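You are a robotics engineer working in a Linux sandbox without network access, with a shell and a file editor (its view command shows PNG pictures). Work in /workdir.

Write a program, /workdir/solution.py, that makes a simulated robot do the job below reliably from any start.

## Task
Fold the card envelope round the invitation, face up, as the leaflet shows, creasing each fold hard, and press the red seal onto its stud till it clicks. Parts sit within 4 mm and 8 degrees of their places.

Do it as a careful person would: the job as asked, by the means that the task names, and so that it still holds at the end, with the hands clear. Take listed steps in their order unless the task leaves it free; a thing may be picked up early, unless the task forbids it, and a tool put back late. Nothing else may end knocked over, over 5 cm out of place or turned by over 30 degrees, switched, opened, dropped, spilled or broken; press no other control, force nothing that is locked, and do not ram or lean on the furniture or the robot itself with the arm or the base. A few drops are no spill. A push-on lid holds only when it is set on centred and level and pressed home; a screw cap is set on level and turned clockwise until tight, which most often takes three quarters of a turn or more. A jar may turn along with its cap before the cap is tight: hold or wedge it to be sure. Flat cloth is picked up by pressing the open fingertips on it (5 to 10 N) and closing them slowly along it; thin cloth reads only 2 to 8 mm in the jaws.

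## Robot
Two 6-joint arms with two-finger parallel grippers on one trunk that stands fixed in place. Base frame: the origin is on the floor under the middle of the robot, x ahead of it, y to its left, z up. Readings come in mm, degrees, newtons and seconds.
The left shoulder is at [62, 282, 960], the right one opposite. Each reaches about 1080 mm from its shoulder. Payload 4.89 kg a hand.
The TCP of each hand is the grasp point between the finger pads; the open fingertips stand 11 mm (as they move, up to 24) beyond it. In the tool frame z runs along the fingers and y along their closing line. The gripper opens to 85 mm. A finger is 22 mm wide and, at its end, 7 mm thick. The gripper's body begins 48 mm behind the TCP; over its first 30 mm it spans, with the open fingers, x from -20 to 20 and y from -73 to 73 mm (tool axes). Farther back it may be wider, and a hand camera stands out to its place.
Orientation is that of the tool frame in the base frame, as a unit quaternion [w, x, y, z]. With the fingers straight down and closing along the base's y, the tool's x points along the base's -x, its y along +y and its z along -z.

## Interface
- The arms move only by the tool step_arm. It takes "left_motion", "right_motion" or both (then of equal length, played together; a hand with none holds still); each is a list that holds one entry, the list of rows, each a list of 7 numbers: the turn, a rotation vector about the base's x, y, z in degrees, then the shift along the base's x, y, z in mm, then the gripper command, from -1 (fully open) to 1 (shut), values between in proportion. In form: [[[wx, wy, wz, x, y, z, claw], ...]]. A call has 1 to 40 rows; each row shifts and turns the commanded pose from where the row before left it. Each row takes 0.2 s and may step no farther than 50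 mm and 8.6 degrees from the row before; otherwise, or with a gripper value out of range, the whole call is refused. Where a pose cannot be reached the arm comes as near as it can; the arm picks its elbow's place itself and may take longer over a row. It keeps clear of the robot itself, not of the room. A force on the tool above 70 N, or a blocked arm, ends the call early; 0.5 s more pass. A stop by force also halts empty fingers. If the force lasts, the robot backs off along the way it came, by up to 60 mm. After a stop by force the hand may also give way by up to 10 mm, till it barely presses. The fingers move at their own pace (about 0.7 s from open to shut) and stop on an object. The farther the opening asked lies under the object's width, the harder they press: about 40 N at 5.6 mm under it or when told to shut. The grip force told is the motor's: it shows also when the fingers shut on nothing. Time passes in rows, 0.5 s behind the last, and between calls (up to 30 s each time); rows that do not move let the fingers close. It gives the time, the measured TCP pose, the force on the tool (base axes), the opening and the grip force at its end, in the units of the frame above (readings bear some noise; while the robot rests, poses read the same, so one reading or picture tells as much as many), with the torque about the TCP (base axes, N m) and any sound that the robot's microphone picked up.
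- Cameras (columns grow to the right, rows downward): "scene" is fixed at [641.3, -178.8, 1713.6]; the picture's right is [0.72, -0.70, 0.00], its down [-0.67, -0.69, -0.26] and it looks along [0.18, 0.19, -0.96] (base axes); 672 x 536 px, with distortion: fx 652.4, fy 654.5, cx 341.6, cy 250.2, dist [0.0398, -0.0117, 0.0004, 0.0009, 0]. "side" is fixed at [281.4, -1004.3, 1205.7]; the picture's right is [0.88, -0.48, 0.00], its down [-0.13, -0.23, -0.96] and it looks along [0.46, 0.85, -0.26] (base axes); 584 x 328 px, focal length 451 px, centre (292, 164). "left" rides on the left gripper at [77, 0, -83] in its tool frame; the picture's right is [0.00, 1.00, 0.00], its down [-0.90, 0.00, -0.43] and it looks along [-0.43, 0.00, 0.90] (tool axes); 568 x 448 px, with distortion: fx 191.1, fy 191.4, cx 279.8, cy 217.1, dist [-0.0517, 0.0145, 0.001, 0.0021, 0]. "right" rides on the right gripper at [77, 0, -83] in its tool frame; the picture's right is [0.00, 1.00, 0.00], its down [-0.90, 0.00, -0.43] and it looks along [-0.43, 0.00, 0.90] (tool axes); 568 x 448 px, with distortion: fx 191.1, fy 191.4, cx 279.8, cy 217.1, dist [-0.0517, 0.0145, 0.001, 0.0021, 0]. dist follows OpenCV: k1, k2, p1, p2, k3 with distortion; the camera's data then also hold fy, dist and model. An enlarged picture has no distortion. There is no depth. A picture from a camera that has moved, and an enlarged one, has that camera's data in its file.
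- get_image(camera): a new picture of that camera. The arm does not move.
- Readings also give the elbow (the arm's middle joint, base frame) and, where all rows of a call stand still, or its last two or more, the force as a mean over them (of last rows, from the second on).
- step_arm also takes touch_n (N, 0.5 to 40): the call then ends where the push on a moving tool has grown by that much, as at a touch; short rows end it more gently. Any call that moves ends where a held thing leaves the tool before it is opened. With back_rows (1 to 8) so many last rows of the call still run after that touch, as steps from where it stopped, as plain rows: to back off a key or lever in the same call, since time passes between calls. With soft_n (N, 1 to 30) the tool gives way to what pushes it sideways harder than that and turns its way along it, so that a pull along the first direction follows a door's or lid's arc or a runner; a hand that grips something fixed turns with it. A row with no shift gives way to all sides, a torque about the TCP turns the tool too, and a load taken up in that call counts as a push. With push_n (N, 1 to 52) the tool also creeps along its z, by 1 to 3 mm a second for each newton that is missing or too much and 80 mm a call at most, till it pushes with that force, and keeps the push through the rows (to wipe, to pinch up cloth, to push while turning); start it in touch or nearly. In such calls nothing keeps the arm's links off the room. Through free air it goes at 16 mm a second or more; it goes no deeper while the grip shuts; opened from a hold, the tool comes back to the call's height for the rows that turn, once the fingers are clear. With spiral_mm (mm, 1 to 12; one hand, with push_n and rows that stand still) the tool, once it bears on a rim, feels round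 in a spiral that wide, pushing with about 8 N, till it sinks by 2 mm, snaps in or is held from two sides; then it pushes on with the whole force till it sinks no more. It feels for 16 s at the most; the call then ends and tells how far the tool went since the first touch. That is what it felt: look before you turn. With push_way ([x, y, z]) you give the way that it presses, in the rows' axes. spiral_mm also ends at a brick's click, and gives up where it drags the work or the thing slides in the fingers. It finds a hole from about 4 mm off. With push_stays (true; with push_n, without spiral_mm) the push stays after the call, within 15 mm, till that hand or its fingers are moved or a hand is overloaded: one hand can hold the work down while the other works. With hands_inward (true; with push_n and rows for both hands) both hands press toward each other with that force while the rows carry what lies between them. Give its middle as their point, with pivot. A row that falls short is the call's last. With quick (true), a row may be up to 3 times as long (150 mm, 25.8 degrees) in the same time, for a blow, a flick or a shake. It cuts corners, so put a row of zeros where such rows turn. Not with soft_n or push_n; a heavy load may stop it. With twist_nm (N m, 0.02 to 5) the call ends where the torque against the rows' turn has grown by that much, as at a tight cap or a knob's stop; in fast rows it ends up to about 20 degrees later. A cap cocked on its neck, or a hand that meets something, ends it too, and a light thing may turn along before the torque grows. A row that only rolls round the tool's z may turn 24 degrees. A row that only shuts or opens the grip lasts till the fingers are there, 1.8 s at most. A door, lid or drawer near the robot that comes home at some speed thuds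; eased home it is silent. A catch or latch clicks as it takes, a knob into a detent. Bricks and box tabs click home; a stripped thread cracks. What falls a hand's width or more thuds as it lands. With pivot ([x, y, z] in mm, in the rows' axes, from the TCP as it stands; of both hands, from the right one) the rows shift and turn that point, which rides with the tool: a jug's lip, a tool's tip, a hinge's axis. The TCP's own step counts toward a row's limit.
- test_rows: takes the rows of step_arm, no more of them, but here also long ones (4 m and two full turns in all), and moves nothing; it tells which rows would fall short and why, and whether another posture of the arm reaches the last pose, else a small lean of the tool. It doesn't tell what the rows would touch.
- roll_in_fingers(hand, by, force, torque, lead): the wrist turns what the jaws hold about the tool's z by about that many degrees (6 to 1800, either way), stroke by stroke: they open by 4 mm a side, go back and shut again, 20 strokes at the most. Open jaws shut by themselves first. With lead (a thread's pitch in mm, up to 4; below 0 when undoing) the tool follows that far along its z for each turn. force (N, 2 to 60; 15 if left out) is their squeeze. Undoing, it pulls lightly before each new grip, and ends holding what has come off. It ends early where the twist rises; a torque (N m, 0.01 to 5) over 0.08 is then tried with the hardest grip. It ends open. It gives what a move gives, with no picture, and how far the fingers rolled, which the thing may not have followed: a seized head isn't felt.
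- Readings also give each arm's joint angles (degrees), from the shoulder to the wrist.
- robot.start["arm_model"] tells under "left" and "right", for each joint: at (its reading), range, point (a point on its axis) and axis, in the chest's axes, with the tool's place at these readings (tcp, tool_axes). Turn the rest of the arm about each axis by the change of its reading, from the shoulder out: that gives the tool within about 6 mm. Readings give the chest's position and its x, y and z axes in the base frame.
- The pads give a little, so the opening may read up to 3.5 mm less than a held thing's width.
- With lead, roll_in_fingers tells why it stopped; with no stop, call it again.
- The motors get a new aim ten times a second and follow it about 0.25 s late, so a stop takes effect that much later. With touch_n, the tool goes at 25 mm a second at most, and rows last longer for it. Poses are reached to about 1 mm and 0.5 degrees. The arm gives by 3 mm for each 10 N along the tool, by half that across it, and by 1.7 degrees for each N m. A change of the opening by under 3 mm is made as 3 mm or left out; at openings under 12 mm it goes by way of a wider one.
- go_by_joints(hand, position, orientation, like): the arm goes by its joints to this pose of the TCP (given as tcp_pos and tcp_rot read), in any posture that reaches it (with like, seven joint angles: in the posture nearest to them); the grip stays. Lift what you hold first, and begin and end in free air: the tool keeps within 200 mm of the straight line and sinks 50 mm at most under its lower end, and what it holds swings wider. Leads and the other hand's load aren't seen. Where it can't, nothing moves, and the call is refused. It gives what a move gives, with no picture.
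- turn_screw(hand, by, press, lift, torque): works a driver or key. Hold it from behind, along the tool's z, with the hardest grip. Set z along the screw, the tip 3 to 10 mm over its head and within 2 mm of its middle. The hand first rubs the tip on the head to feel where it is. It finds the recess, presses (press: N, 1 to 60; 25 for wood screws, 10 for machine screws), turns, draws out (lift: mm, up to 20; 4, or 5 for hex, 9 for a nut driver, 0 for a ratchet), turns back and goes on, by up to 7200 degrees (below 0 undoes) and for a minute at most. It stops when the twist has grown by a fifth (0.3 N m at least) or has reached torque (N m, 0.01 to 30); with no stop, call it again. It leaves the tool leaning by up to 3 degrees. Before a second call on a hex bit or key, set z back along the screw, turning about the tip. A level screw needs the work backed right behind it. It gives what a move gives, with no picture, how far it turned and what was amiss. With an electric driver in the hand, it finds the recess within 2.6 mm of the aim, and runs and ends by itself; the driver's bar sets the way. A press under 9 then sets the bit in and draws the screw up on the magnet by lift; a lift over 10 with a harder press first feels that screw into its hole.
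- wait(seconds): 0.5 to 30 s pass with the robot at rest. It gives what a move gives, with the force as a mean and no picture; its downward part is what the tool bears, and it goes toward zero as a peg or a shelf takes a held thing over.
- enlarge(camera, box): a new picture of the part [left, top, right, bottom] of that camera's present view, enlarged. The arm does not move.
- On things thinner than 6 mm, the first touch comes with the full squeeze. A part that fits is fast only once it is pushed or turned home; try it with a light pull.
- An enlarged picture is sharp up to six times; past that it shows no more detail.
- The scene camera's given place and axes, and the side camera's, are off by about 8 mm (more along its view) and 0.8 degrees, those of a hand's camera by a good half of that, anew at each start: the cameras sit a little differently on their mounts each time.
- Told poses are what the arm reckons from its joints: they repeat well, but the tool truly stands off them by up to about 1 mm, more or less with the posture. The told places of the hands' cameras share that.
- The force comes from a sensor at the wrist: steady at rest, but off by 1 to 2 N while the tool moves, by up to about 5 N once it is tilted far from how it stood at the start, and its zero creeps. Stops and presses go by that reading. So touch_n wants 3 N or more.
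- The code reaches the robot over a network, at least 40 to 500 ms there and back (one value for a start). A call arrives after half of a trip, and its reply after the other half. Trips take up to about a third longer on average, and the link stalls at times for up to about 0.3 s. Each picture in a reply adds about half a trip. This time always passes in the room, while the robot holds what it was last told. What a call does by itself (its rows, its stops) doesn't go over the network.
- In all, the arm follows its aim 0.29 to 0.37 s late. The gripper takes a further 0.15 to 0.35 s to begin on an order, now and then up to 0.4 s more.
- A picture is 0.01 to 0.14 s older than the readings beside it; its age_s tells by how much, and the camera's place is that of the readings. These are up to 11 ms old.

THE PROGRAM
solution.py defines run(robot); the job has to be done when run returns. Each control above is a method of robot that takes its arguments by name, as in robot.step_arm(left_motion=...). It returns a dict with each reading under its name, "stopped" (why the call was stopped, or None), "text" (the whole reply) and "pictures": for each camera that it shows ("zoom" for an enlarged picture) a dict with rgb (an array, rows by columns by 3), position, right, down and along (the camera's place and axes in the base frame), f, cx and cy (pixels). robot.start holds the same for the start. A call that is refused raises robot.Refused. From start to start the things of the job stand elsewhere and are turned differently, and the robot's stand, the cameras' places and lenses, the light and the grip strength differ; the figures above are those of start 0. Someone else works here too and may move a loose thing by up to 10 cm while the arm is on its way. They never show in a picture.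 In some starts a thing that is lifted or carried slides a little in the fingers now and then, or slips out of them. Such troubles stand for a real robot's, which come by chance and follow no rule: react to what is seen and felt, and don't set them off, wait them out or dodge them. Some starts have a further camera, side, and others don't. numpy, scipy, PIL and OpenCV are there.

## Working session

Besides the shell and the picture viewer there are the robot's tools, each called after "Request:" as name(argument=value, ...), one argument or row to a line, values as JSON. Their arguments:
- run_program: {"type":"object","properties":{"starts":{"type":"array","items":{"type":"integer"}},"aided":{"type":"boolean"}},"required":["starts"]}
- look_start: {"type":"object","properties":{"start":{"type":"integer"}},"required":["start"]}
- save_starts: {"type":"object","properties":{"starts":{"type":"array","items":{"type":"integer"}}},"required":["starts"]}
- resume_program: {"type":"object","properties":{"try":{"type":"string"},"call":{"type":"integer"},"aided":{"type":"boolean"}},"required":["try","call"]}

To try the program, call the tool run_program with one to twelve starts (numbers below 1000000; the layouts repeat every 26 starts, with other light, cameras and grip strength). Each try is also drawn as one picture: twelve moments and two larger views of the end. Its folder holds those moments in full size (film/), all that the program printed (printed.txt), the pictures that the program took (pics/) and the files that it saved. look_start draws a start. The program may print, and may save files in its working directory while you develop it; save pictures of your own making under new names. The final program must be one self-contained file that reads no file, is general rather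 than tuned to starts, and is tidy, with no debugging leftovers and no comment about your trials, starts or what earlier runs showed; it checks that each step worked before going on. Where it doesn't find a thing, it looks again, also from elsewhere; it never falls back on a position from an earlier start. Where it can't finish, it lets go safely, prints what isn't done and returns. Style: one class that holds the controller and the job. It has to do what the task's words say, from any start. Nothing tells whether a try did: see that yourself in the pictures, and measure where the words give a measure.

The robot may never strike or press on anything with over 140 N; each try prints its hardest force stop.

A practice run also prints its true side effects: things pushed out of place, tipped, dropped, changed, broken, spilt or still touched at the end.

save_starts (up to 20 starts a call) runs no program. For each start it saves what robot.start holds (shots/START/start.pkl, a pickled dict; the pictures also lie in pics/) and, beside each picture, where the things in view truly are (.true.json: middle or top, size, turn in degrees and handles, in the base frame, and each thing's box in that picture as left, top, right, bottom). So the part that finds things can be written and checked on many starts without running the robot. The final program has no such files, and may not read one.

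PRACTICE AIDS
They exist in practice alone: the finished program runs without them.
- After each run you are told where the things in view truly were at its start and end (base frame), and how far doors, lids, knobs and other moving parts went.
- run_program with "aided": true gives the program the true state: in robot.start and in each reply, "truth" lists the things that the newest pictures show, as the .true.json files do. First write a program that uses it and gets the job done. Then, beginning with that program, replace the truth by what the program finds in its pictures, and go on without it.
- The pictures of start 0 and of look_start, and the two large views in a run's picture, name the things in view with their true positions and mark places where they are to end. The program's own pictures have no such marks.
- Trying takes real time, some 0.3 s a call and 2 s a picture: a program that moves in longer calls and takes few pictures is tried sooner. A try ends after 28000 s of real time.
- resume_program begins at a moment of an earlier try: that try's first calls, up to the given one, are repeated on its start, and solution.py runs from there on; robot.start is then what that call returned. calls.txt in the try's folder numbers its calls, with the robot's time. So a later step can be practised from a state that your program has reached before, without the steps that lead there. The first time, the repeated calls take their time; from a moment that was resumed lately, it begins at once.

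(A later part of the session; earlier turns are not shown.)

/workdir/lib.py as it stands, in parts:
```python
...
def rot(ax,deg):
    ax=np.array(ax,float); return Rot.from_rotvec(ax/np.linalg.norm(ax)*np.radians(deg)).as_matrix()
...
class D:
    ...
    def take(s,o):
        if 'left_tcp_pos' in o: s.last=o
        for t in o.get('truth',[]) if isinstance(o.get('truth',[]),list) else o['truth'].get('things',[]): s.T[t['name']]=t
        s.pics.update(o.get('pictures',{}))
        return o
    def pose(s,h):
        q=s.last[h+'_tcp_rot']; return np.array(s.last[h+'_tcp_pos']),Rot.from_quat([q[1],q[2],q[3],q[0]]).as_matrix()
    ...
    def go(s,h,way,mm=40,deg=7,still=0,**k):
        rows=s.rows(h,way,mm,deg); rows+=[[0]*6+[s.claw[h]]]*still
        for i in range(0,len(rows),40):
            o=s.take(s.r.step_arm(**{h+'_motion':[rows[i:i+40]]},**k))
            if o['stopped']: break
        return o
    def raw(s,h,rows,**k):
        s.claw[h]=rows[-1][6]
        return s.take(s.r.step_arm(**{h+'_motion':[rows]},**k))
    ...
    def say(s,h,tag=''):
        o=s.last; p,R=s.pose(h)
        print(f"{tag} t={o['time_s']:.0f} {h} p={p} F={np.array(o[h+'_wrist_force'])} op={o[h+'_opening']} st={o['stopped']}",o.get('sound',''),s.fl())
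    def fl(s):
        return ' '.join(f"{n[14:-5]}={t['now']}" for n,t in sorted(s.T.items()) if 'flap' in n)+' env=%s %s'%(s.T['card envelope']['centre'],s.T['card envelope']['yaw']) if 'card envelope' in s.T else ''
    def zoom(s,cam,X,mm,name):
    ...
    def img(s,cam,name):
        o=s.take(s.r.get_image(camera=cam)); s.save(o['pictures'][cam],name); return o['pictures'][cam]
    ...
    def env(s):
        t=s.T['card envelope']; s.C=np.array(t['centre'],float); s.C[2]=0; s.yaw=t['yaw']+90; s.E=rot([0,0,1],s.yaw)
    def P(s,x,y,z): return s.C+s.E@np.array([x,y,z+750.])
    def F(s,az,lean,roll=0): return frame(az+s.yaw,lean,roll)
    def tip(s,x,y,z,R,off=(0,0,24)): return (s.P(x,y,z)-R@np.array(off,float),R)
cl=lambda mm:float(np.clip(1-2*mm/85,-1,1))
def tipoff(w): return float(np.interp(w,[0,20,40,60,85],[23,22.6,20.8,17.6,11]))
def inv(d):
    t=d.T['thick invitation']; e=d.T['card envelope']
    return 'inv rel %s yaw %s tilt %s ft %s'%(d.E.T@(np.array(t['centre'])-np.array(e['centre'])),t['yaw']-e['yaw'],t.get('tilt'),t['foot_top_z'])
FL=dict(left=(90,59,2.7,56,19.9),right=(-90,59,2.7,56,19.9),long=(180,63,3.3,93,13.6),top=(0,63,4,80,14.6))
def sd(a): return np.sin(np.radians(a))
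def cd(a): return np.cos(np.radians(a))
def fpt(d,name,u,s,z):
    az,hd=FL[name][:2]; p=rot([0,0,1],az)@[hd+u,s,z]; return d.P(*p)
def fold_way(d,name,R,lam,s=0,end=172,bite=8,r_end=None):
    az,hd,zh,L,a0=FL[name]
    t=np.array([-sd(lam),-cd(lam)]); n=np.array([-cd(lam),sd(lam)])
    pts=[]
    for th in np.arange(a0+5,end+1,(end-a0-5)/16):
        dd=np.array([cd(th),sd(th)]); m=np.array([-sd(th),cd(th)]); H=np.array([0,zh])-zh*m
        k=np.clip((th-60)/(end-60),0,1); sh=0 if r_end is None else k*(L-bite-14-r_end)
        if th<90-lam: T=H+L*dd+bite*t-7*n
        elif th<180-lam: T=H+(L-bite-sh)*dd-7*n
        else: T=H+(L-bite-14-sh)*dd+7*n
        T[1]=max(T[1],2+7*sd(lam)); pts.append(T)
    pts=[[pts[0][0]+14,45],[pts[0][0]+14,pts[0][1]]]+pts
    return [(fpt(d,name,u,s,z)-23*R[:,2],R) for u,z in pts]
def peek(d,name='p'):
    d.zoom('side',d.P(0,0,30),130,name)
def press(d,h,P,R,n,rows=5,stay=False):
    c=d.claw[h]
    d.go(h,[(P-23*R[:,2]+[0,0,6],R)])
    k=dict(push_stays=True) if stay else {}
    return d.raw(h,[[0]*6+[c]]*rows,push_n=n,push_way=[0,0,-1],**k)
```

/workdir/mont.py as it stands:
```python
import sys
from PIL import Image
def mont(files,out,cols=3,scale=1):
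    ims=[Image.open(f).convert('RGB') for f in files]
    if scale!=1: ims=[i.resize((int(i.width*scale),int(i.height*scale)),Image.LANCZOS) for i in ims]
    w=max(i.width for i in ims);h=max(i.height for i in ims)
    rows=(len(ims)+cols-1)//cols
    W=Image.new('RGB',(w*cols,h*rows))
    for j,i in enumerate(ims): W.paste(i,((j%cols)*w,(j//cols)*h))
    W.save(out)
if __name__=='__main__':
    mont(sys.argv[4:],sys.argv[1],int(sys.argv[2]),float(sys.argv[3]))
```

View /workdir/view/a.png

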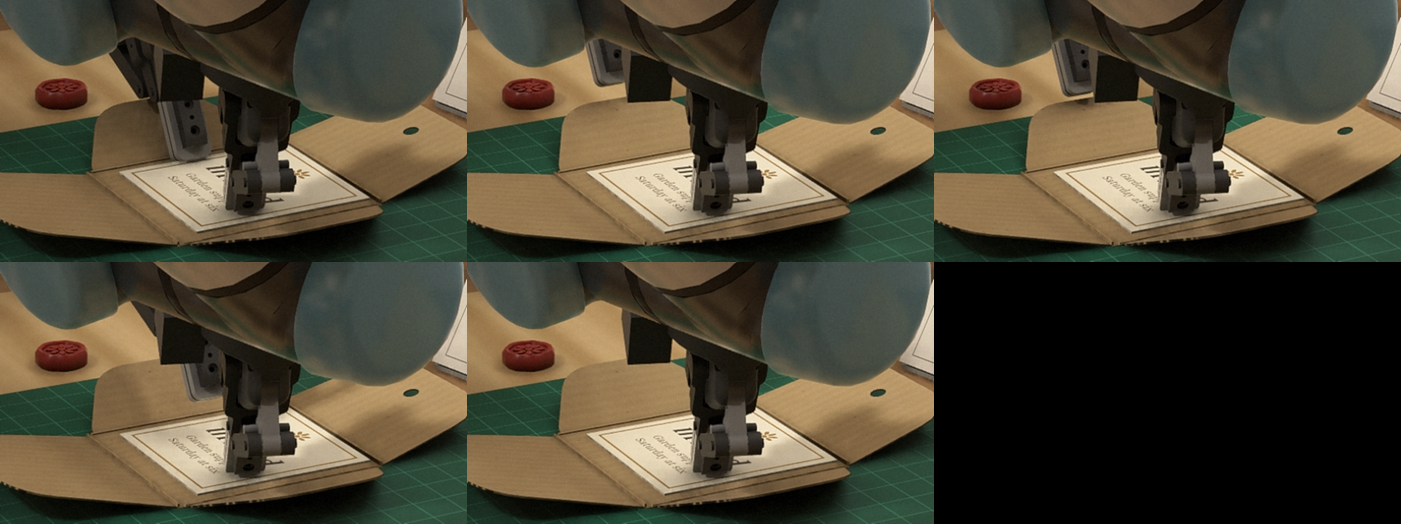

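```bash
cd /workdir; python3 - <<'E'
s=open('lib.py').read()
s=s.replace("""        if 'left_tcp_pos' in o: s.last=o
""","""        if 'left_tcp_pos' in o: s.last=o
        ex=[l for l in o['text'].split('\\n') if not l.startswith(('time_s','left_','right_','chest','left joints','right joints')) and 'times; it has' not in l and l.strip()]
        if ex: print('   >>',' | '.join(ex)[:330])
""")
open('lib.py','w').write(s)
E
cat > e5.py <<'E'
def run(robot):
    d=D(robot); d.env()
    h='left'
    for az,lean,roll in ((0,0,0),(-60,15,90),(-60,30,90),(-60,40,90),(-60,15,0),(-60,30,0)):
        R=d.F(az,lean,roll)
        d.go(h,[d.tip(-130,110,40,R)+(1,),d.tip(-130,110,10,R)],still=2); f0=d.last[h+'_wrist_force']
        r=[]
        for n in (4,10,30):
            d.raw(h,[[0]*6+[1]]*12,push_n=n,push_way=[0,0,-1]); p,Q=d.pose(h); r.append((round((p+23*Q[:,2])[2]-750,2),d.last[h+'_wrist_force'][2]))
        print(az,lean,roll,f0,r)
        d.raw(h,[[0,0,0,0,0,10,1]]*3)
    RR=d.F(70,30,-90); RL=d.F(-90,30,90)
    d.go('left',[d.tip(0,120,100,RL)+(1,)])
    d.go('right',[d.tip(0,-30,50,RR)+(1,)],still=2); d.say('right')
    press(d,'right',d.P(0,-30,2),RR,8,rows=8,stay=True); d.say('right','pressed')
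    w=fold_way(d,'left',RL,30,end=150)
    d.go('left',[w[0]]); d.say('left'); print(w[0][0])
    d.go('left',w[1:3],mm=10); d.say('left','under'); print(w[2][0])
    d.go('left',w[3:11],mm=10);  d.say('left','mid'); print(w[10][0])
E
cat lib.py e5.py > solution.py
```

```text
(no output)
```

Request:
resume_program(
  try="006_start0",
  call=19,
  aided=true,
)

```text
start 0: the program ran to its end; ended at 135 s after 37 calls; force stops 0; side effects: env card is still touched; picture: runs/009_start0/film.png
truly, at the start (base frame, mm): card envelope middle [805.0, 27.0, 751.0], turned -89.0 degrees; thick invitation middle [812.0, -218.0, 789.0], turned -89.0 degrees; red seal middle [782.0, 216.0, 753.0], turned -20.0 degrees; card envelope left flap middle [804.0, 109.0, 759.0], turned to 19.9 degrees (shut 180.0, open 0.0); card envelope long flap middle [700.0, 25.0, 761.0], turned to 13.6 degrees (shut 180.0, open 0.0); envelope board middle [787.0, 26.0, 764.0], turned -89.0 degrees; card envelope right flap middle [807.0, -56.0, 759.0], turned to 19.9 degrees (shut 180.0, open 0.0); card envelope top flap middle [906.0, 28.0, 761.0], turned to 14.6 degrees (shut 180.0, open 0.0)
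truly, at the end (base frame, mm): card envelope middle [806.0, 27.0, 751.0], turned -89.0 degrees; thick invitation middle [813.0, 27.0, 752.0], turned -89.0 degrees; red seal middle [782.0, 216.0, 753.0], turned -20.0 degrees; envelope board middle [788.0, 26.0, 764.0], turned -89.0 degrees; card envelope right flap middle [807.0, -55.0, 759.0], turned to 19.9 degrees (shut 180.0, open 0.0); card envelope left flap middle [804.0, 110.0, 759.0], turned to 19.9 degrees (shut 180.0, open 0.0); card envelope long flap middle [700.0, 25.0, 761.0], turned to 13.6 degrees (shut 180.0, open 0.0); card envelope top flap middle [906.0, 29.0, 761.0], turned to 14.6 degrees (shut 180.0, open 0.0); envelope leaflet middle [1134.0, -64.0, 873.0], turned -79.0 degrees
truly, parts that move: card envelope left flap turns from 180 (shut) to 0 (open) degrees: 19.9 at the start, 19.9 to 19.9 on the way, 19.9 at the end; card envelope long flap turns from 180 (shut) to 0 (open) degrees: 13.6 at the start, 13.6 to 13.6 on the way, 13.6 at the end; card envelope right flap turns from 180 (shut) to 0 (open) degrees: 19.9 at the start, 19.9 to 19.9 on the way, 19.9 at the end; card envelope top flap turns from 180 (shut) to 0 (open) degrees: 14.6 at the start, 14.6 to 14.6 on the way, 14.6 at the end
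0 0 0 [-0.6, -0.5, 0.0] [(np.float64(0.9), 4.3), (np.float64(0.9), 11.0), (np.float64(0.9), 30.6)]
-60 15 90 [-0.8, -0.3, 0.1] [(np.float64(1.87), 3.3), (np.float64(1.8), 9.7), (np.float64(1.71), 31.7)]
-60 30 90 [-0.3, 1.0, -0.8] [(np.float64(2.83), 4.0), (np.float64(2.75), 8.5), (np.float64(2.78), 30.2)]
-60 40 90 [-0.9, 1.1, -1.2] [(np.float64(3.39), 3.4), (np.float64(3.36), 10.0), (np.float64(3.36), 29.9)]
-60 15 0 [-0.3, 0.5, -0.3] [(np.float64(3.36), 5.1), (np.float64(3.36), 11.5), (np.float64(3.18), 28.9)]
-60 30 0 [0.0, 0.6, 0.1] [(np.float64(6.16), 3.8), (np.float64(6.07), 8.3), (np.float64(5.95), 29.9)]
   >> left hand out of reach, approached as far as the arm can: row 17 (row 17: joint 6 at its end (1 is at the shoulder); short by 3.0 mm and 3.0 degrees)
 t=126 right p=[801.8 -14.6 820.4] F=[-0.3 -0.6  1.1] op=0.0 st=None  left=19.9 long=13.6 right=19.9 top=14.6 env=[806.0, 27.0, 751.0] -89.0
pressed t=130 right p=[802.3 -14.  775.3] F=[-1.6 -0.8  7.5] op=0.0 st=None  left=19.9 long=13.6 right=19.9 top=14.6 env=[806.0, 27.0, 751.0] -89.0
   >> left hand out of reach, approached as far as the arm can: row 1 (row 1: joint 6 at its end (1 is at the shoulder); short by 10.0 mm and 1.0 degrees)
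 t=131 left p=[800.7 159.3 851.9] F=[ 0.4  0.6 -0.1] op=0.0 st=None  left=19.9 long=13.6 right=19.9 top=14.6 env=[806.0, 27.0, 751.0] -89.0
[802.6 165.5 814.9]
   >> left hand out of reach, approached as far as the arm can: row 4 (row 4: joint 6 at its end (1 is at the shoulder); short by 10.0 mm and 1.0 degrees)
under t=133 left p=[801.6 159.8 821.7] F=[-0.4  0.7 -0.3] op=0.0 st=None  left=19.9 long=13.6 right=19.9 top=14.6 env=[806.0, 27.0, 751.0] -89.0
[802.8 151.5 783.3]
   >> left hand out of reach, approached as far as the arm can: row 4 (row 4: joint 6 at its end (1 is at the shoulder); short by 8.0 mm and 2.0 degrees)
mid t=135 left p=[802.8 148.9 798.6] F=[ 0.1  0.6 -0.3] op=0.0 st=None  left=19.9 long=13.6 right=19.9 top=14.6 env=[806.0, 27.0, 751.0] -89.0
[803.6 108.4 817. ]
```

```bash
cd /workdir; python3 - <<'E'
s=open('lib.py').read()
s=s.replace("T=H+(L-bite-sh)*dd-7*n","T=H+(L-bite-sh)*dd-4.5*n").replace("T=H+(L-bite-14-sh)*dd+7*n","T=H+(L-bite-9-sh)*dd+4.5*n").replace("L-bite-14-r_end","L-bite-9-r_end")
s=s.replace("pts=[[pts[0][0]+14,45],[pts[0][0]+14,pts[0][1]]]+pts","pts=[[pts[0][0]+16,45],[pts[0][0]+16,7],[pts[0][0]+3,7]]+pts")
s=s.replace("d.zoom('side',d.P(0,0,30),130,name)","d.zoom('side',d.P(0,0,30),150,name)")
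open('lib.py','w').write(s)
E
cat > e4.py <<'E'
def run(robot):
    d=D(robot); d.env()
    RR=d.F(60,30,90); RL=d.F(-90,30,-90)
    d.go('left',[d.tip(0,60,100,RL)+(1,),d.tip(0,53,20,RL)],still=1)
    press(d,'left',d.P(0,53,0),RL,12,stay=True); d.say('left','margin')
    d.go('right',[d.tip(0,-130,150,RR)+(1,),d.tip(0,-30,50,RR)],still=2); d.say('right')
    press(d,'right',d.P(0,-30,2),RR,4,rows=8); d.say('right','pressed')
    d.raw('right',[[0,0,0,-1,0,0,1]]*7+[[0]*6+[1]]*2,push_n=4,push_way=[0,0,-1]); d.say('right','dragged')
    peek(d); print(inv(d))
    d.raw('right',[[0]*6+[1]]*3,push_n=8,push_way=[0,0,-1],push_stays=True); d.say('right','hold')
    d.raw('left',[[0,0,0,0,0,10,1]]*5)
    w=fold_way(d,'left',RL,30,end=150)
    d.go('left',[w[0]]); d.say('left')
    d.go('left',w[1:4],mm=10); peek(d); d.say('left','under')
    d.go('left',w[4:12],mm=10); peek(d); d.say('left','mid')
    d.go('left',w[12:],mm=10); peek(d); d.say('left','end');d.say('right')
    d.raw('left',[[0,0,0,0,8,8,1]]*5); peek(d); d.say('left','released'); print(inv(d))
E
cat lib.py e4.py > solution.py
```

```text
(no output)
```

Request:
resume_program(
  try="006_start0",
  call=19,
  aided=true,
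)

```text
start 0: the program ran to its end; ended at 69 s after 20 calls; force stops 0; side effects: env card is still touched; picture: runs/010_start0/film.png
truly, at the start (base frame, mm): card envelope middle [805.0, 27.0, 751.0], turned -89.0 degrees; thick invitation middle [812.0, -218.0, 789.0], turned -89.0 degrees; red seal middle [782.0, 216.0, 753.0], turned -20.0 degrees; card envelope left flap middle [804.0, 109.0, 759.0], turned to 19.9 degrees (shut 180.0, open 0.0); card envelope long flap middle [700.0, 25.0, 761.0], turned to 13.6 degrees (shut 180.0, open 0.0); envelope board middle [787.0, 26.0, 764.0], turned -89.0 degrees; card envelope right flap middle [807.0, -56.0, 759.0], turned to 19.9 degrees (shut 180.0, open 0.0); card envelope top flap middle [906.0, 28.0, 761.0], turned to 14.6 degrees (shut 180.0, open 0.0)
truly, at the end (base frame, mm): card envelope middle [806.0, 26.0, 751.0], turned -89.0 degrees; thick invitation middle [808.0, 26.0, 752.0], turned -90.0 degrees; red seal middle [782.0, 216.0, 753.0], turned -20.0 degrees; envelope board middle [787.0, 26.0, 764.0], turned -89.0 degrees; card envelope right flap middle [807.0, -56.0, 759.0], turned to 19.9 degrees (shut 180.0, open 0.0); card envelope left flap middle [805.0, 91.0, 776.0], turned to 80.8 degrees (shut 180.0, open 0.0); card envelope long flap middle [701.0, 25.0, 761.0], turned to 13.6 degrees (shut 180.0, open 0.0); card envelope top flap middle [907.0, 28.0, 761.0], turned to 14.6 degrees (shut 180.0, open 0.0); envelope leaflet middle [1134.0, -64.0, 873.0], turned -79.0 degrees
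truly, parts that move: card envelope left flap turns from 180 (shut) to 0 (open) degrees: 19.9 at the start, 10.2 to 149.6 on the way, 80.8 at the end; card envelope long flap turns from 180 (shut) to 0 (open) degrees: 13.6 at the start, 13.6 to 13.6 on the way, 13.6 at the end; card envelope right flap turns from 180 (shut) to 0 (open) degrees: 19.9 at the start, 19.9 to 19.9 on the way, 19.9 at the end; card envelope top flap turns from 180 (shut) to 0 (open) degrees: 14.6 at the start, 14.6 to 14.6 on the way, 14.6 at the end
margin t=38 left p=[804.4  91.8 772.5] F=[-1.9  2.3 11.3] op=0.0 st=None  left=10.3 long=13.6 right=19.9 top=14.6 env=[806.0, 27.0, 751.0] -89.0
 t=44 right p=[800.1 -13.5 820.5] F=[-0.1 -0.7  1.2] op=0.0 st=None  left=10.2 long=13.6 right=19.9 top=14.6 env=[806.0, 27.0, 751.0] -89.0
pressed t=48 right p=[800.1 -13.3 775.9] F=[ 0.2 -0.1  4.3] op=0.0 st=None  left=10.2 long=13.6 right=19.9 top=14.6 env=[806.0, 27.0, 751.0] -89.0
dragged t=51 right p=[793.4 -14.  775.6] F=[ 1.5 -0.4  3.8] op=0.0 st=None  left=10.3 long=13.6 right=19.9 top=14.6 env=[806.0, 27.0, 751.0] -89.0
   >> taken
inv rel [ 1. -1.  1.] yaw -1.0 tilt 0 ft [752.0, 753.0]
hold t=53 right p=[793.3 -14.  775.2] F=[ 0.7 -1.6  7.3] op=0.0 st=None  left=10.4 long=13.6 right=19.9 top=14.6 env=[806.0, 27.0, 751.0] -89.0
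 t=57 left p=[803.5 166.5 815.3] F=[ 0.1  0.4 -0.5] op=0.0 st=None  left=16.0 long=13.6 right=19.9 top=14.6 env=[806.0, 27.0, 751.0] -89.0
under t=60 left p=[803.2 152.7 783.6] F=[-0.7  4.4  1. ] op=0.0 st=None  left=21.2 long=13.6 right=19.9 top=14.6 env=[806.0, 27.0, 751.0] -89.0
mid t=63 left p=[803.7 104.6 818.9] F=[-0.1  0.7  2.3] op=0.0 st=None  left=89.6 long=13.6 right=19.9 top=14.6 env=[806.0, 26.0, 751.0] -89.0
end t=67 left p=[803.6  62.3 795.6] F=[-0.1  1.  -0.1] op=0.0 st=None  left=149.6 long=13.6 right=19.9 top=14.6 env=[806.0, 26.0, 751.0] -89.0
 t=67 right p=[793.6 -14.4 775. ] F=[ 0.  -2.2  8.6] op=0.0 st=None  left=149.6 long=13.6 right=19.9 top=14.6 env=[806.0, 26.0, 751.0] -89.0
released t=69 left p=[803.5 102.7 835.6] F=[ 0.2  0.5 -0.5] op=0.0 st=None  left=80.8 long=13.6 right=19.9 top=14.6 env=[806.0, 26.0, 751.0] -89.0
inv rel [ 2. -0.  1.] yaw -1.0 tilt 0 ft [751.0, 753.0]
```

```bash
cd /workdir/runs/010_start0; python3 /workdir/mont.py /workdir/view/a.png 3 0.8 z0*.png; tail -3 calls.txt
```

```text
37 66.8 s enlarge
38 69.0 s step_arm
39 69.2 s enlarge
```

View /workdir/view/a.png

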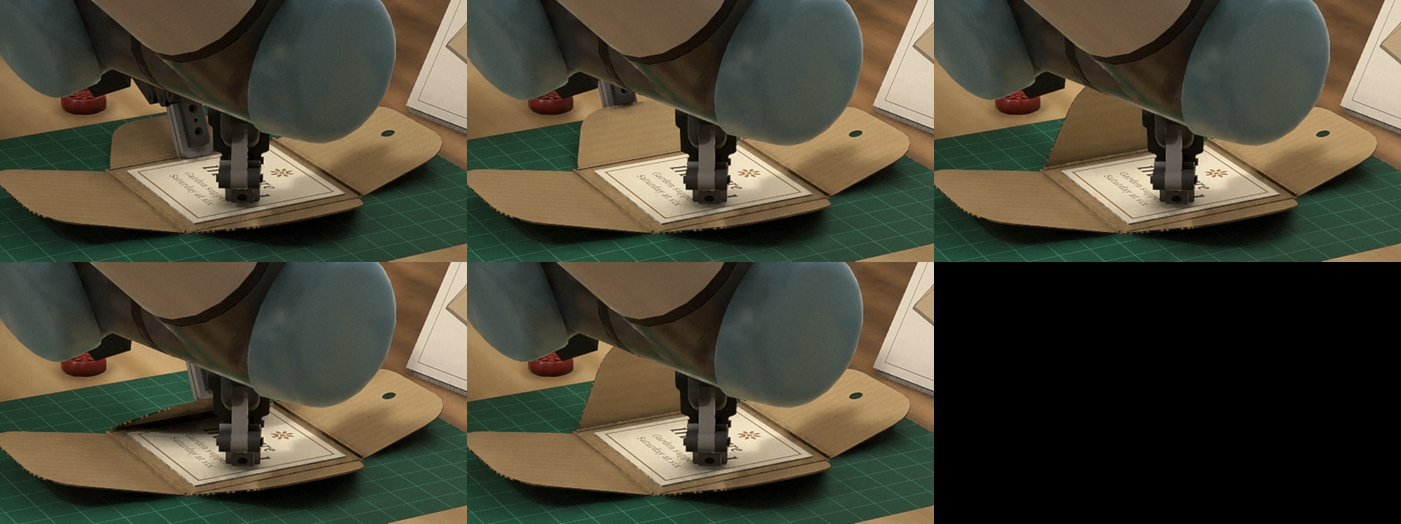

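```bash
cd /workdir; cat > e6.py <<'E'
def run(robot):
    d=D(robot); d.env()
    RL=d.F(-90,30,-90); h='left'
    W=lambda u,s,z:(fpt(d,'left',u,s,z)-23*RL[:,2],RL)
    for r,s,n in ((30,0,4),(30,0,25),(8,0,4),(8,0,8),(8,0,14),(8,0,22),(8,0,35),(8,0,50),(8,30,35),(8,-30,35)):
        d.go(h,[W(25,s,70),W(25,s,35),W(-10,s,35),W(-28,s,18),W(-r-3.5,s,12)],mm=12)
        d.raw(h,[[0]*6+[1]]*10,push_n=n,push_way=[0,0,-1]); d.img('left','x'); d.say(h,f'r{r} s{s} n{n}')
        d.go(h,[W(0,s,30),W(20,s,70)],still=5); d.img('left','y'); print('   ->',d.fl())
E
cat lib.py e6.py > solution.py
```

```text
(no output)
```

Request:
resume_program(
  try="010_start0",
  call=39,
  aided=true,
)

```text
start 0: the program ran to its end; ended at 169 s after 50 calls; force stops 0; side effects: env card is still touched; picture: runs/011_start0/film.png
truly, at the start (base frame, mm): card envelope middle [805.0, 27.0, 751.0], turned -89.0 degrees; thick invitation middle [812.0, -218.0, 789.0], turned -89.0 degrees; red seal middle [782.0, 216.0, 753.0], turned -20.0 degrees; card envelope left flap middle [804.0, 109.0, 759.0], turned to 19.9 degrees (shut 180.0, open 0.0); card envelope long flap middle [700.0, 25.0, 761.0], turned to 13.6 degrees (shut 180.0, open 0.0); envelope board middle [787.0, 26.0, 764.0], turned -89.0 degrees; card envelope right flap middle [807.0, -56.0, 759.0], turned to 19.9 degrees (shut 180.0, open 0.0); card envelope top flap middle [906.0, 28.0, 761.0], turned to 14.6 degrees (shut 180.0, open 0.0)
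truly, at the end (base frame, mm): card envelope middle [807.0, 27.0, 751.0], turned -89.0 degrees; thick invitation middle [808.0, 26.0, 752.0], turned -90.0 degrees; red seal middle [782.0, 217.0, 753.0], turned -20.0 degrees; envelope board middle [788.0, 27.0, 764.0], turned -89.0 degrees; card envelope right flap middle [808.0, -56.0, 759.0], turned to 19.9 degrees (shut 180.0, open 0.0); card envelope left flap middle [806.0, 62.0, 758.0], turned to 170.7 degrees (shut 180.0, open 0.0); card envelope long flap middle [702.0, 26.0, 761.0], turned to 13.5 degrees (shut 180.0, open 0.0); card envelope top flap middle [908.0, 28.0, 761.0], turned to 14.6 degrees (shut 180.0, open 0.0); envelope leaflet middle [1134.0, -64.0, 873.0], turned -79.0 degrees
truly, parts that move: card envelope left flap turns from 180 (shut) to 0 (open) degrees: 19.9 at the start, 10.2 to 180.1 on the way, 170.7 at the end; card envelope long flap turns from 180 (shut) to 0 (open) degrees: 13.6 at the start, 13.5 to 13.6 on the way, 13.5 at the end; card envelope right flap turns from 180 (shut) to 0 (open) degrees: 19.9 at the start, 19.9 to 19.9 on the way, 19.9 at the end; card envelope top flap turns from 180 (shut) to 0 (open) degrees: 14.6 at the start, 14.6 to 14.6 on the way, 14.6 at the end
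eft p=[805.3  63.  776.4] F=[-1.1  0.5  3.9] op=0.0 st=None  left=180.1 long=13.6 right=19.9 top=14.6 env=[806.0, 27.0, 751.0] -89.0
   >> taken
   -> left=103.4 long=13.6 right=19.9 top=14.6 env=[806.0, 27.0, 751.0] -89.0
   >> taken
r30 s0 n25 t=86 left p=[805.6  63.5 774.9] F=[-8.   2.8 24.5] op=0.0 st=None  left=180.1 long=13.6 right=19.9 top=14.6 env=[806.0, 27.0, 751.0] -89.0
   >> taken
   -> left=170.6 long=13.6 right=19.9 top=14.6 env=[806.0, 27.0, 751.0] -89.0
   >> taken
r8 s0 n4 t=96 left p=[804.8  85.3 776.2] F=[-0.3  0.4  3.8] op=0.0 st=None  left=180.1 long=13.6 right=19.9 top=14.6 env=[806.0, 27.0, 751.0] -89.0
   >> taken
   -> left=170.6 long=13.6 right=19.9 top=14.6 env=[806.0, 27.0, 751.0] -89.0
   >> taken
r8 s0 n8 t=105 left p=[805.3  85.3 775.7] F=[-2.5  1.   8. ] op=0.0 st=None  left=180.1 long=13.6 right=19.9 top=14.6 env=[806.0, 27.0, 751.0] -89.0
   >> taken
   -> left=170.6 long=13.6 right=19.9 top=14.6 env=[806.0, 27.0, 751.0] -89.0
   >> taken
r8 s0 n14 t=115 left p=[805.   84.7 775.4] F=[-3.7  1.5 13.8] op=0.0 st=None  left=180.1 long=13.6 right=19.9 top=14.6 env=[806.0, 27.0, 751.0] -89.0
   >> taken
   -> left=170.7 long=13.6 right=19.9 top=14.6 env=[806.0, 27.0, 751.0] -89.0
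   >> taken
r8 s0 n22 t=125 left p=[805.3  84.7 775.1] F=[-6.4  1.5 21.1] op=0.0 st=None  left=180.1 long=13.6 right=19.9 top=14.6 env=[807.0, 27.0, 751.0] -89.0
   >> taken
   -> left=170.7 long=13.6 right=19.9 top=14.6 env=[807.0, 27.0, 751.0] -89.0
   >> taken
r8 s0 n35 t=135 left p=[804.8  85.6 774.6] F=[-13.4   4.2  35.7] op=0.0 st=None  left=180.1 long=13.6 right=19.9 top=14.6 env=[807.0, 27.0, 751.0] -89.0
   >> taken
   -> left=170.7 long=13.6 right=19.9 top=14.6 env=[807.0, 27.0, 751.0] -89.0
   >> taken
r8 s0 n50 t=145 left p=[804.8  85.  774.8] F=[-16.    3.3  50.8] op=0.0 st=None  left=180.1 long=13.6 right=19.9 top=14.6 env=[807.0, 27.0, 751.0] -89.0
   >> taken
   -> left=170.7 long=13.6 right=19.9 top=14.6 env=[807.0, 27.0, 751.0] -89.0
   >> taken
r8 s30 n35 t=155 left p=[774.8  84.7 774.8] F=[-9.5  2.8 33.6] op=0.0 st=None  left=180.1 long=13.5 right=19.9 top=14.6 env=[807.0, 27.0, 751.0] -89.0
   >> taken
   -> left=170.7 long=13.5 right=19.9 top=14.6 env=[807.0, 27.0, 751.0] -89.0
   >> taken
r8 s-30 n35 t=166 left p=[835.4  86.1 774.7] F=[-10.9   2.1  35.7] op=0.0 st=None  left=180.1 long=13.5 right=19.9 top=14.6 env=[807.0, 27.0, 751.0] -89.0
   >> taken
   -> left=170.7 long=13.5 right=19.9 top=14.6 env=[807.0, 27.0, 751.0] -89.0
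```

```bash
cd /workdir; sed -i "s/ and l.strip()\]/ and l.strip() and l!='taken']/" lib.py; cat > lib2.py <<'E'
SHAPE=dict(side=([0,5,40,45,50,54,56],[59,57.3,40.5,37,32,24,15]),long=([0,70,80,85,90,93],[58.5,50,46,42.5,36,24]),top=([0,55,65,70,75,79,80],[58.5,54,50,47,41.5,31,22]))
def finger(w):
    pts=[]
    for z in np.arange(0,-45,-1.):
        b=min(7,4-z*.75)
        ys=(-b,b) if w==0 else (0,b)
        pts+=[[x,y,z] for x in np.linspace(-11,11,12) for y in ys]
    return np.array(pts)
def plan(d,name,R,keys,w=0,step=8):
    az,hd,zh,L,a0=FL[name]; rr,hw=SHAPE.get(name,SHAPE['side'])
    M=d.E@rot([0,0,1],az); o,a,up=M.T; H=d.P(0,0,zh)+hd*o
    side=-np.sign(R[2,1]); F=(finger(w)*[1,side,1])@R.T
    off=R@[0,side*w/2,tipoff(w)+.7]
    keys=np.array(keys,float); out=[]
    for th in np.linspace(keys[0,0],keys[-1,0],int((keys[-1,0]-keys[0,0])/step)+1):
        r,s=np.interp(th,keys[:,0],keys[:,1]),np.interp(th,keys[:,0],keys[:,2])
        dd=cd(th)*o+sd(th)*up; m=-sd(th)*o+cd(th)*up
        pr,ps=r+F@dd,s+F@a
        ins=(pr<L)&(np.abs(ps)<np.interp(pr,rr,hw))
        T=H+r*dd+s*a-(zh+(F[ins]@m).max())*m
        low=(T+F)[:,2].min()-750
        T[2]+=max(0,1.5-low)
        out.append((T-off,R))
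        if th<a0+20: print('   ',name,round(th),d.E.T@(T-d.P(0,0,0)),'low %.1f'%low)
    return out
def fold(d,h,name,R,keys,w=0,look=True):
    way=plan(d,name,R,keys,w); back=-R[:,2]*[1,1,0]; back/=np.linalg.norm(back)
    p0=way[0][0]
    d.go(h,[(p0+back*22+[0,0,45],R,cl(w))],still=1)
    d.go(h,[(p0+back*22,R),(p0,R)],mm=8); d.say(h,'under')
    n=len(way)
    for part in (way[1:3],way[3:6],way[6:n*2//3],way[n*2//3:]):
        d.go(h,part,mm=12)
        if look: d.zoom('scene',d.P(0,0,30),190,name)
        d.say(h,name)
def push(d,h,n,rows=5,**k):
    return d.raw(h,[[0]*6+[d.claw[h]]]*rows,push_n=n,push_way=[0,0,-1],**k)
def poke(d,h,x,y,z,R,n,up=15,**k):
    p,Q=d.pose(h); P=d.tip(x,y,z+5,R)[0]
    d.go(h,[(p+[0,0,up],Q),(P+[0,0,up],R,1),(P,R)],mm=25); push(d,h,n,**k)
E
cat > e7.py <<'E'
def run(robot):
    d=D(robot); d.env()
    RR=d.F(60,45,90); RL=d.F(-60,45,-90)
    d.raw('right',[[0,0,0,0,0,15,1]]*3)
    d.go('right',[d.tip(0,-30,40,RR)])
    poke(d,'right',0,-30,3,RR,10,push_stays=True); d.say('right','hold')
    d.go('left',[d.tip(0,120,70,RL)+(1,)])
    fold(d,'left','left',RL,[(16,53,10),(35,51,10),(70,44,8),(172,32,0)])
    push(d,'left',30); d.say('left','press')
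    for x in (35,-35,0): poke(d,'left',x,48,5,RL,30); d.say('left','crease')
    push(d,'left',10,push_stays=True)
    d.raw('right',[[0,0,0,0,0,15,1]]*3)
    fold(d,'right','right',RR,[(16,53,-10),(35,51,-10),(70,44,-8),(172,32,0)])
    push(d,'right',30); d.say('right','press')
    for x in (35,-35,0): poke(d,'right',x,-48,5,RR,30); d.say('right','crease')
    RL=d.F(-80,40,-90)
    poke(d,'left',48,42,5,RL,10,up=25,push_stays=True); d.say('left','hold')
    d.raw('right',[[0,0,0,0,0,15,1]]*4)
    RR=d.F(15,45,-90)
    d.go('right',[d.tip(-80,-120,130,d.F(40,40,0)),d.tip(-150,-40,80,RR)])
    fold(d,'right','long',RR,[(11,90,22),(30,88,22),(70,78,24),(172,60,28)])
    push(d,'right',30); d.say('right','press')
    for y in (35,0,-35): poke(d,'right',-52,y,6,RR,30); d.say('right','crease')
    push(d,'right',10,push_stays=True)
    d.raw('left',[[0,0,0,0,0,15,1]]*4)
    d.zoom('scene',d.P(0,0,30),190,'long'); d.say('left')
E
cat lib.py lib2.py e7.py > solution.py; grep -n "" runs/010_start0/calls.txt | sed -n 18,32p
```

```text
18:18 30.8 s step_arm
19:19 31.0 s enlarge
20:20 34.6 s step_arm
21:21 35.7 s step_arm
22:22 37.6 s step_arm
23:23 44.3 s step_arm
24:24 45.6 s step_arm
25:25 48.1 s step_arm
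26:26 50.9 s step_arm
27:27 51.1 s get_image
28:28 51.5 s enlarge
29:29 53.2 s step_arm
30:30 55.2 s step_arm
31:31 57.4 s step_arm
32:32 59.7 s step_arm
```

Request:
resume_program(
  try="010_start0",
  call=30,
  aided=true,
)

```text
start 0: the program ran to its end; ended at 165 s after 66 calls; force stops 0; side effects: env long is still touched; picture: runs/012_start0/film.png
truly, at the start (base frame, mm): card envelope middle [805.0, 27.0, 751.0], turned -89.0 degrees; thick invitation middle [812.0, -218.0, 789.0], turned -89.0 degrees; red seal middle [782.0, 216.0, 753.0], turned -20.0 degrees; card envelope left flap middle [804.0, 109.0, 759.0], turned to 19.9 degrees (shut 180.0, open 0.0); card envelope long flap middle [700.0, 25.0, 761.0], turned to 13.6 degrees (shut 180.0, open 0.0); envelope board middle [787.0, 26.0, 764.0], turned -89.0 degrees; card envelope right flap middle [807.0, -56.0, 759.0], turned to 19.9 degrees (shut 180.0, open 0.0); card envelope top flap middle [906.0, 28.0, 761.0], turned to 14.6 degrees (shut 180.0, open 0.0)
truly, at the end (base frame, mm): card envelope middle [815.0, 25.0, 751.0], turned -89.0 degrees; thick invitation middle [816.0, 26.0, 752.0], turned -90.0 degrees; red seal middle [782.0, 216.0, 753.0], turned -20.0 degrees; card envelope long flap middle [709.0, 23.0, 754.0], turned to 3.6 degrees (shut 180.0, open 0.0); envelope board middle [787.0, 27.0, 764.0], turned -89.0 degrees; card envelope right flap middle [816.0, -10.0, 758.0], turned to 170.5 degrees (shut 180.0, open 0.0); card envelope left flap middle [815.0, 60.0, 758.0], turned to 170.7 degrees (shut 180.0, open 0.0); card envelope top flap middle [916.0, 26.0, 762.0], turned to 15.9 degrees (shut 180.0, open 0.0); envelope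 leaflet middle [1134.0, -64.0, 873.0], turned -79.0 degrees
truly, parts that move: card envelope left flap turns from 180 (shut) to 0 (open) degrees: 19.9 at the start, 10.2 to 180.1 on the way, 170.7 at the end; card envelope long flap turns from 180 (shut) to 0 (open) degrees: 13.6 at the start, 3.5 to 21.2 on the way, 3.6 at the end; card envelope right flap turns from 180 (shut) to 0 (open) degrees: 19.9 at the start, 19.9 to 180.1 on the way, 170.5 at the end; card envelope top flap turns from 180 (shut) to 0 (open) degrees: 14.6 at the start, 14.6 to 17.4 on the way, 15.9 at the end
1.0] -91.0
right t=108 right p=[798.4 -15.5 779.6] F=[ 0.1 -0.8  1.5] op=0.0 st=None  left=180.1 long=16.2 right=172.8 top=14.6 env=[811.0, 24.0, 751.0] -91.0
press t=110 right p=[798.2 -15.8 774.5] F=[-4.2 -0.8 29.3] op=0.0 st=None  left=180.1 long=19.3 right=180.1 top=15.5 env=[811.0, 24.0, 751.0] -90.0
crease t=114 right p=[832.8 -33.4 774.5] F=[-7.3  4.1 30.2] op=0.0 st=None  left=180.1 long=18.4 right=180.1 top=17.4 env=[812.0, 24.0, 751.0] -90.0
crease t=118 right p=[766.2 -38.  774.4] F=[ 4.5  0.7 30.6] op=0.0 st=None  left=180.1 long=19.9 right=180.1 top=15.8 env=[810.0, 24.0, 751.0] -90.0
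crease t=121 right p=[796.4 -36.1 774.4] F=[-8.1 -0.9 30.2] op=0.0 st=None  left=180.1 long=21.2 right=180.1 top=15.8 env=[812.0, 25.0, 751.0] -89.0
hold t=125 left p=[849.7  84.5 774. ] F=[-1.7  0.9 10.7] op=0.0 st=None  left=180.1 long=20.9 right=180.1 top=16.5 env=[814.0, 25.0, 751.0] -89.0
    long 11 [-154.1  -22.     6.1] low 3.2
    long 19 [-151.9  -22.    19.1] low 16.3
    long 27 [-147.7  -22.    31.6] low 28.8
under t=136 right p=[636.1  -3.  772.3] F=[-0.9 -1.4  0.2] op=0.0 st=None  left=180.1 long=15.0 right=170.7 top=16.0 env=[815.0, 25.0, 751.0] -89.0
long t=138 right p=[642.7  -1.8 798.5] F=[-0.8 -1.6 -0.2] op=0.0 st=None  left=180.1 long=15.0 right=170.7 top=16.0 env=[815.0, 25.0, 751.0] -89.0
long t=141 right p=[666.4  -3.  827.2] F=[-1.3 -1.1  0. ] op=0.0 st=None  left=180.1 long=15.0 right=170.7 top=16.0 env=[815.0, 25.0, 751.0] -89.0
long t=144 right p=[751.1  -4.2 836.2] F=[-1.  -1.1  0.5] op=0.0 st=None  left=180.1 long=15.0 right=170.7 top=16.0 env=[815.0, 25.0, 751.0] -89.0
long t=147 right p=[786.1  -5.4 784.4] F=[-0.9 -0.9  0.3] op=0.0 st=None  left=180.1 long=15.0 right=170.7 top=16.0 env=[815.0, 25.0, 751.0] -89.0
press t=149 right p=[785.6  -5.2 774.5] F=[-4.  -3.2 28.4] op=0.0 st=None  left=180.1 long=19.0 right=180.1 top=16.1 env=[815.0, 25.0, 751.0] -89.0
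crease t=153 right p=[738.7  55.2 772.3] F=[-0.4 -7.8 30.3] op=0.0 st=None  left=180.1 long=3.5 right=170.7 top=15.9 env=[815.0, 26.0, 751.0] -89.0
crease t=157 right p=[736.3  24.5 772.5] F=[-4.7  1.4 30.3] op=0.0 st=None  left=180.1 long=3.5 right=170.6 top=15.9 env=[815.0, 26.0, 751.0] -89.0
crease t=160 right p=[738.9 -13.9 772.3] F=[-3.5  1.3 29.7] op=0.0 st=None  left=180.1 long=3.5 right=170.5 top=15.9 env=[815.0, 25.0, 751.0] -89.0
 t=164 left p=[848.9  85.  828.4] F=[-0.6  1.3 -1.2] op=0.0 st=None  left=170.7 long=3.6 right=170.5 top=15.9 env=[815.0, 25.0, 751.0] -89.0
```

```bash
cd /workdir/runs/012_start0; cat printed.txt | sed 's/op=0.0 st=None//; s/top=14.6//' | cut -c1-190; python3 /workdir/mont.py /workdir/view/a.png 5 0.55 z*_left.png z*_right.png z*_long.png; tail -1 calls.txt
```

```text
hold t=62 right p=[798.2 -17.8 773. ] F=[-2.3 -0.8 10.9]   left=16.0 long=13.6 right=19.9  env=[806.0, 27.0, 751.0] -89.0
    left 16 [-10.  114.4   4.3] low -1.2
    left 24 [-10.  112.9   9.9] low 7.1
    left 32 [-10.  110.2  17.7] low 14.9
under t=68 left p=[785.6 157.6 772.3] F=[-2.3  9.1  0.9]   left=17.7 long=13.6 right=19.9  env=[807.0, 25.0, 751.0] -90.0
left t=69 left p=[785.5 150.9 784.9] F=[-0.1  6.5  1.6]   left=32.3 long=13.6 right=19.9  env=[807.0, 24.0, 751.0] -90.0
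left t=72 left p=[786.3 135.6 802.1] F=[-3.4  4.2  2.7]   left=56.4 long=13.6 right=19.9  env=[808.0, 24.0, 751.0] -90.0
left t=74 left p=[792.8  90.6 806.3] F=[-0.3  0.9 -1. ]   left=113.7 long=13.6 right=19.9  env=[808.0, 24.0, 751.0] -91.0
left t=77 left p=[796.7  69.6 779.8] F=[-0.7  1.9 -0.9]   left=169.7 long=13.6 right=19.9  env=[808.0, 24.0, 751.0] -91.0
press t=80 left p=[796.6  69.8 773.7] F=[-7.7 -0.4 29.5]   left=180.1 long=13.6 right=19.9  env=[808.0, 24.0, 751.0] -91.0
crease t=83 left p=[830.2  89.5 773.9] F=[-11.6  -2.2  29.2]   left=180.1 long=13.6 right=19.9  env=[808.0, 24.0, 751.0] -91.0
crease t=87 left p=[766.2  90.8 774.1] F=[ 7.   0.1 30. ]   left=180.1 long=13.6 right=19.9  env=[808.0, 24.0, 751.0] -91.0
crease t=91 left p=[791.5  89.  774. ] F=[-10.6   1.4  29.4]   left=180.1 long=13.6 right=19.9  env=[808.0, 24.0, 751.0] -91.0
    right 16 [ -10.  -114.4    4.3] low -1.2
    right 24 [ -10.  -112.9    9.9] low 7.1
    right 32 [ -10.  -110.2   17.7] low 14.9
under t=99 right p=[ 789.8 -102.4  771.1] F=[-0.3 -1.3  0.9]   left=180.1 long=16.2 right=24.6  env=[811.0, 24.0, 751.0] -91.0
right t=100 right p=[789.3 -97.9 784.3] F=[-0.5 -1.2  0.8]   left=180.1 long=16.2 right=38.4  env=[811.0, 24.0, 751.0] -91.0
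right t=102 right p=[791.4 -83.1 801.8] F=[-0.3 -1.3  0.7]   left=180.1 long=16.2 right=62.1  env=[811.0, 24.0, 751.0] -91.0
right t=105 right p=[794.3 -38.6 808.6] F=[-0.2 -1.1  1.2]   left=180.1 long=16.2 right=117.6  env=[811.0, 25.0, 751.0] -91.0
right t=108 right p=[798.4 -15.5 779.6] F=[ 0.1 -0.8  1.5]   left=180.1 long=16.2 right=172.8  env=[811.0, 24.0, 751.0] -91.0
press t=110 right p=[798.2 -15.8 774.5] F=[-4.2 -0.8 29.3]   left=180.1 long=19.3 right=180.1 top=15.5 env=[811.0, 24.0, 751.0] -90.0
crease t=114 right p=[832.8 -33.4 774.5] F=[-7.3  4.1 30.2]   left=180.1 long=18.4 right=180.1 top=17.4 env=[812.0, 24.0, 751.0] -90.0
crease t=118 right p=[766.2 -38.  774.4] F=[ 4.5  0.7 30.6]   left=180.1 long=19.9 right=180.1 top=15.8 env=[810.0, 24.0, 751.0] -90.0
crease t=121 right p=[796.4 -36.1 774.4] F=[-8.1 -0.9 30.2]   left=180.1 long=21.2 right=180.1 top=15.8 env=[812.0, 25.0, 751.0] -89.0
hold t=125 left p=[849.7  84.5 774. ] F=[-1.7  0.9 10.7]   left=180.1 long=20.9 right=180.1 top=16.5 env=[814.0, 25.0, 751.0] -89.0
    long 11 [-154.1  -22.     6.1] low 3.2
    long 19 [-151.9  -22.    19.1] low 16.3
    long 27 [-147.7  -22.    31.6] low 28.8
under t=136 right p=[636.1  -3.  772.3] F=[-0.9 -1.4  0.2]   left=180.1 long=15.0 right=170.7 top=16.0 env=[815.0, 25.0, 751.0] -89.0
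long t=138 right p=[642.7  -1.8 798.5] F=[-0.8 -1.6 -0.2]   left=180.1 long=15.0 right=170.7 top=16.0 env=[815.0, 25.0, 751.0] -89.0
long t=141 right p=[666.4  -3.  827.2] F=[-1.3 -1.1  0. ]   left=180.1 long=15.0 right=170.7 top=16.0 env=[815.0, 25.0, 751.0] -89.0
long t=144 right p=[751.1  -4.2 836.2] F=[-1.  -1.1  0.5]   left=180.1 long=15.0 right=170.7 top=16.0 env=[815.0, 25.0, 751.0] -89.0
long t=147 right p=[786.1  -5.4 784.4] F=[-0.9 -0.9  0.3]   left=180.1 long=15.0 right=170.7 top=16.0 env=[815.0, 25.0, 751.0] -89.0
press t=149 right p=[785.6  -5.2 774.5] F=[-4.  -3.2 28.4]   left=180.1 long=19.0 right=180.1 top=16.1 env=[815.0, 25.0, 751.0] -89.0
crease t=153 right p=[738.7  55.2 772.3] F=[-0.4 -7.8 30.3]   left=180.1 long=3.5 right=170.7 top=15.9 env=[815.0, 26.0, 751.0] -89.0
crease t=157 right p=[736.3  24.5 772.5] F=[-4.7  1.4 30.3]   left=180.1 long=3.5 right=170.6 top=15.9 env=[815.0, 26.0, 751.0] -89.0
crease t=160 right p=[738.9 -13.9 772.3] F=[-3.5  1.3 29.7]   left=180.1 long=3.5 right=170.5 top=15.9 env=[815.0, 25.0, 751.0] -89.0
 t=164 left p=[848.9  85.  828.4] F=[-0.6  1.3 -1.2]   left=170.7 long=3.6 right=170.5 top=15.9 env=[815.0, 25.0, 751.0] -89.0
96 164.4 s enlarge
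```

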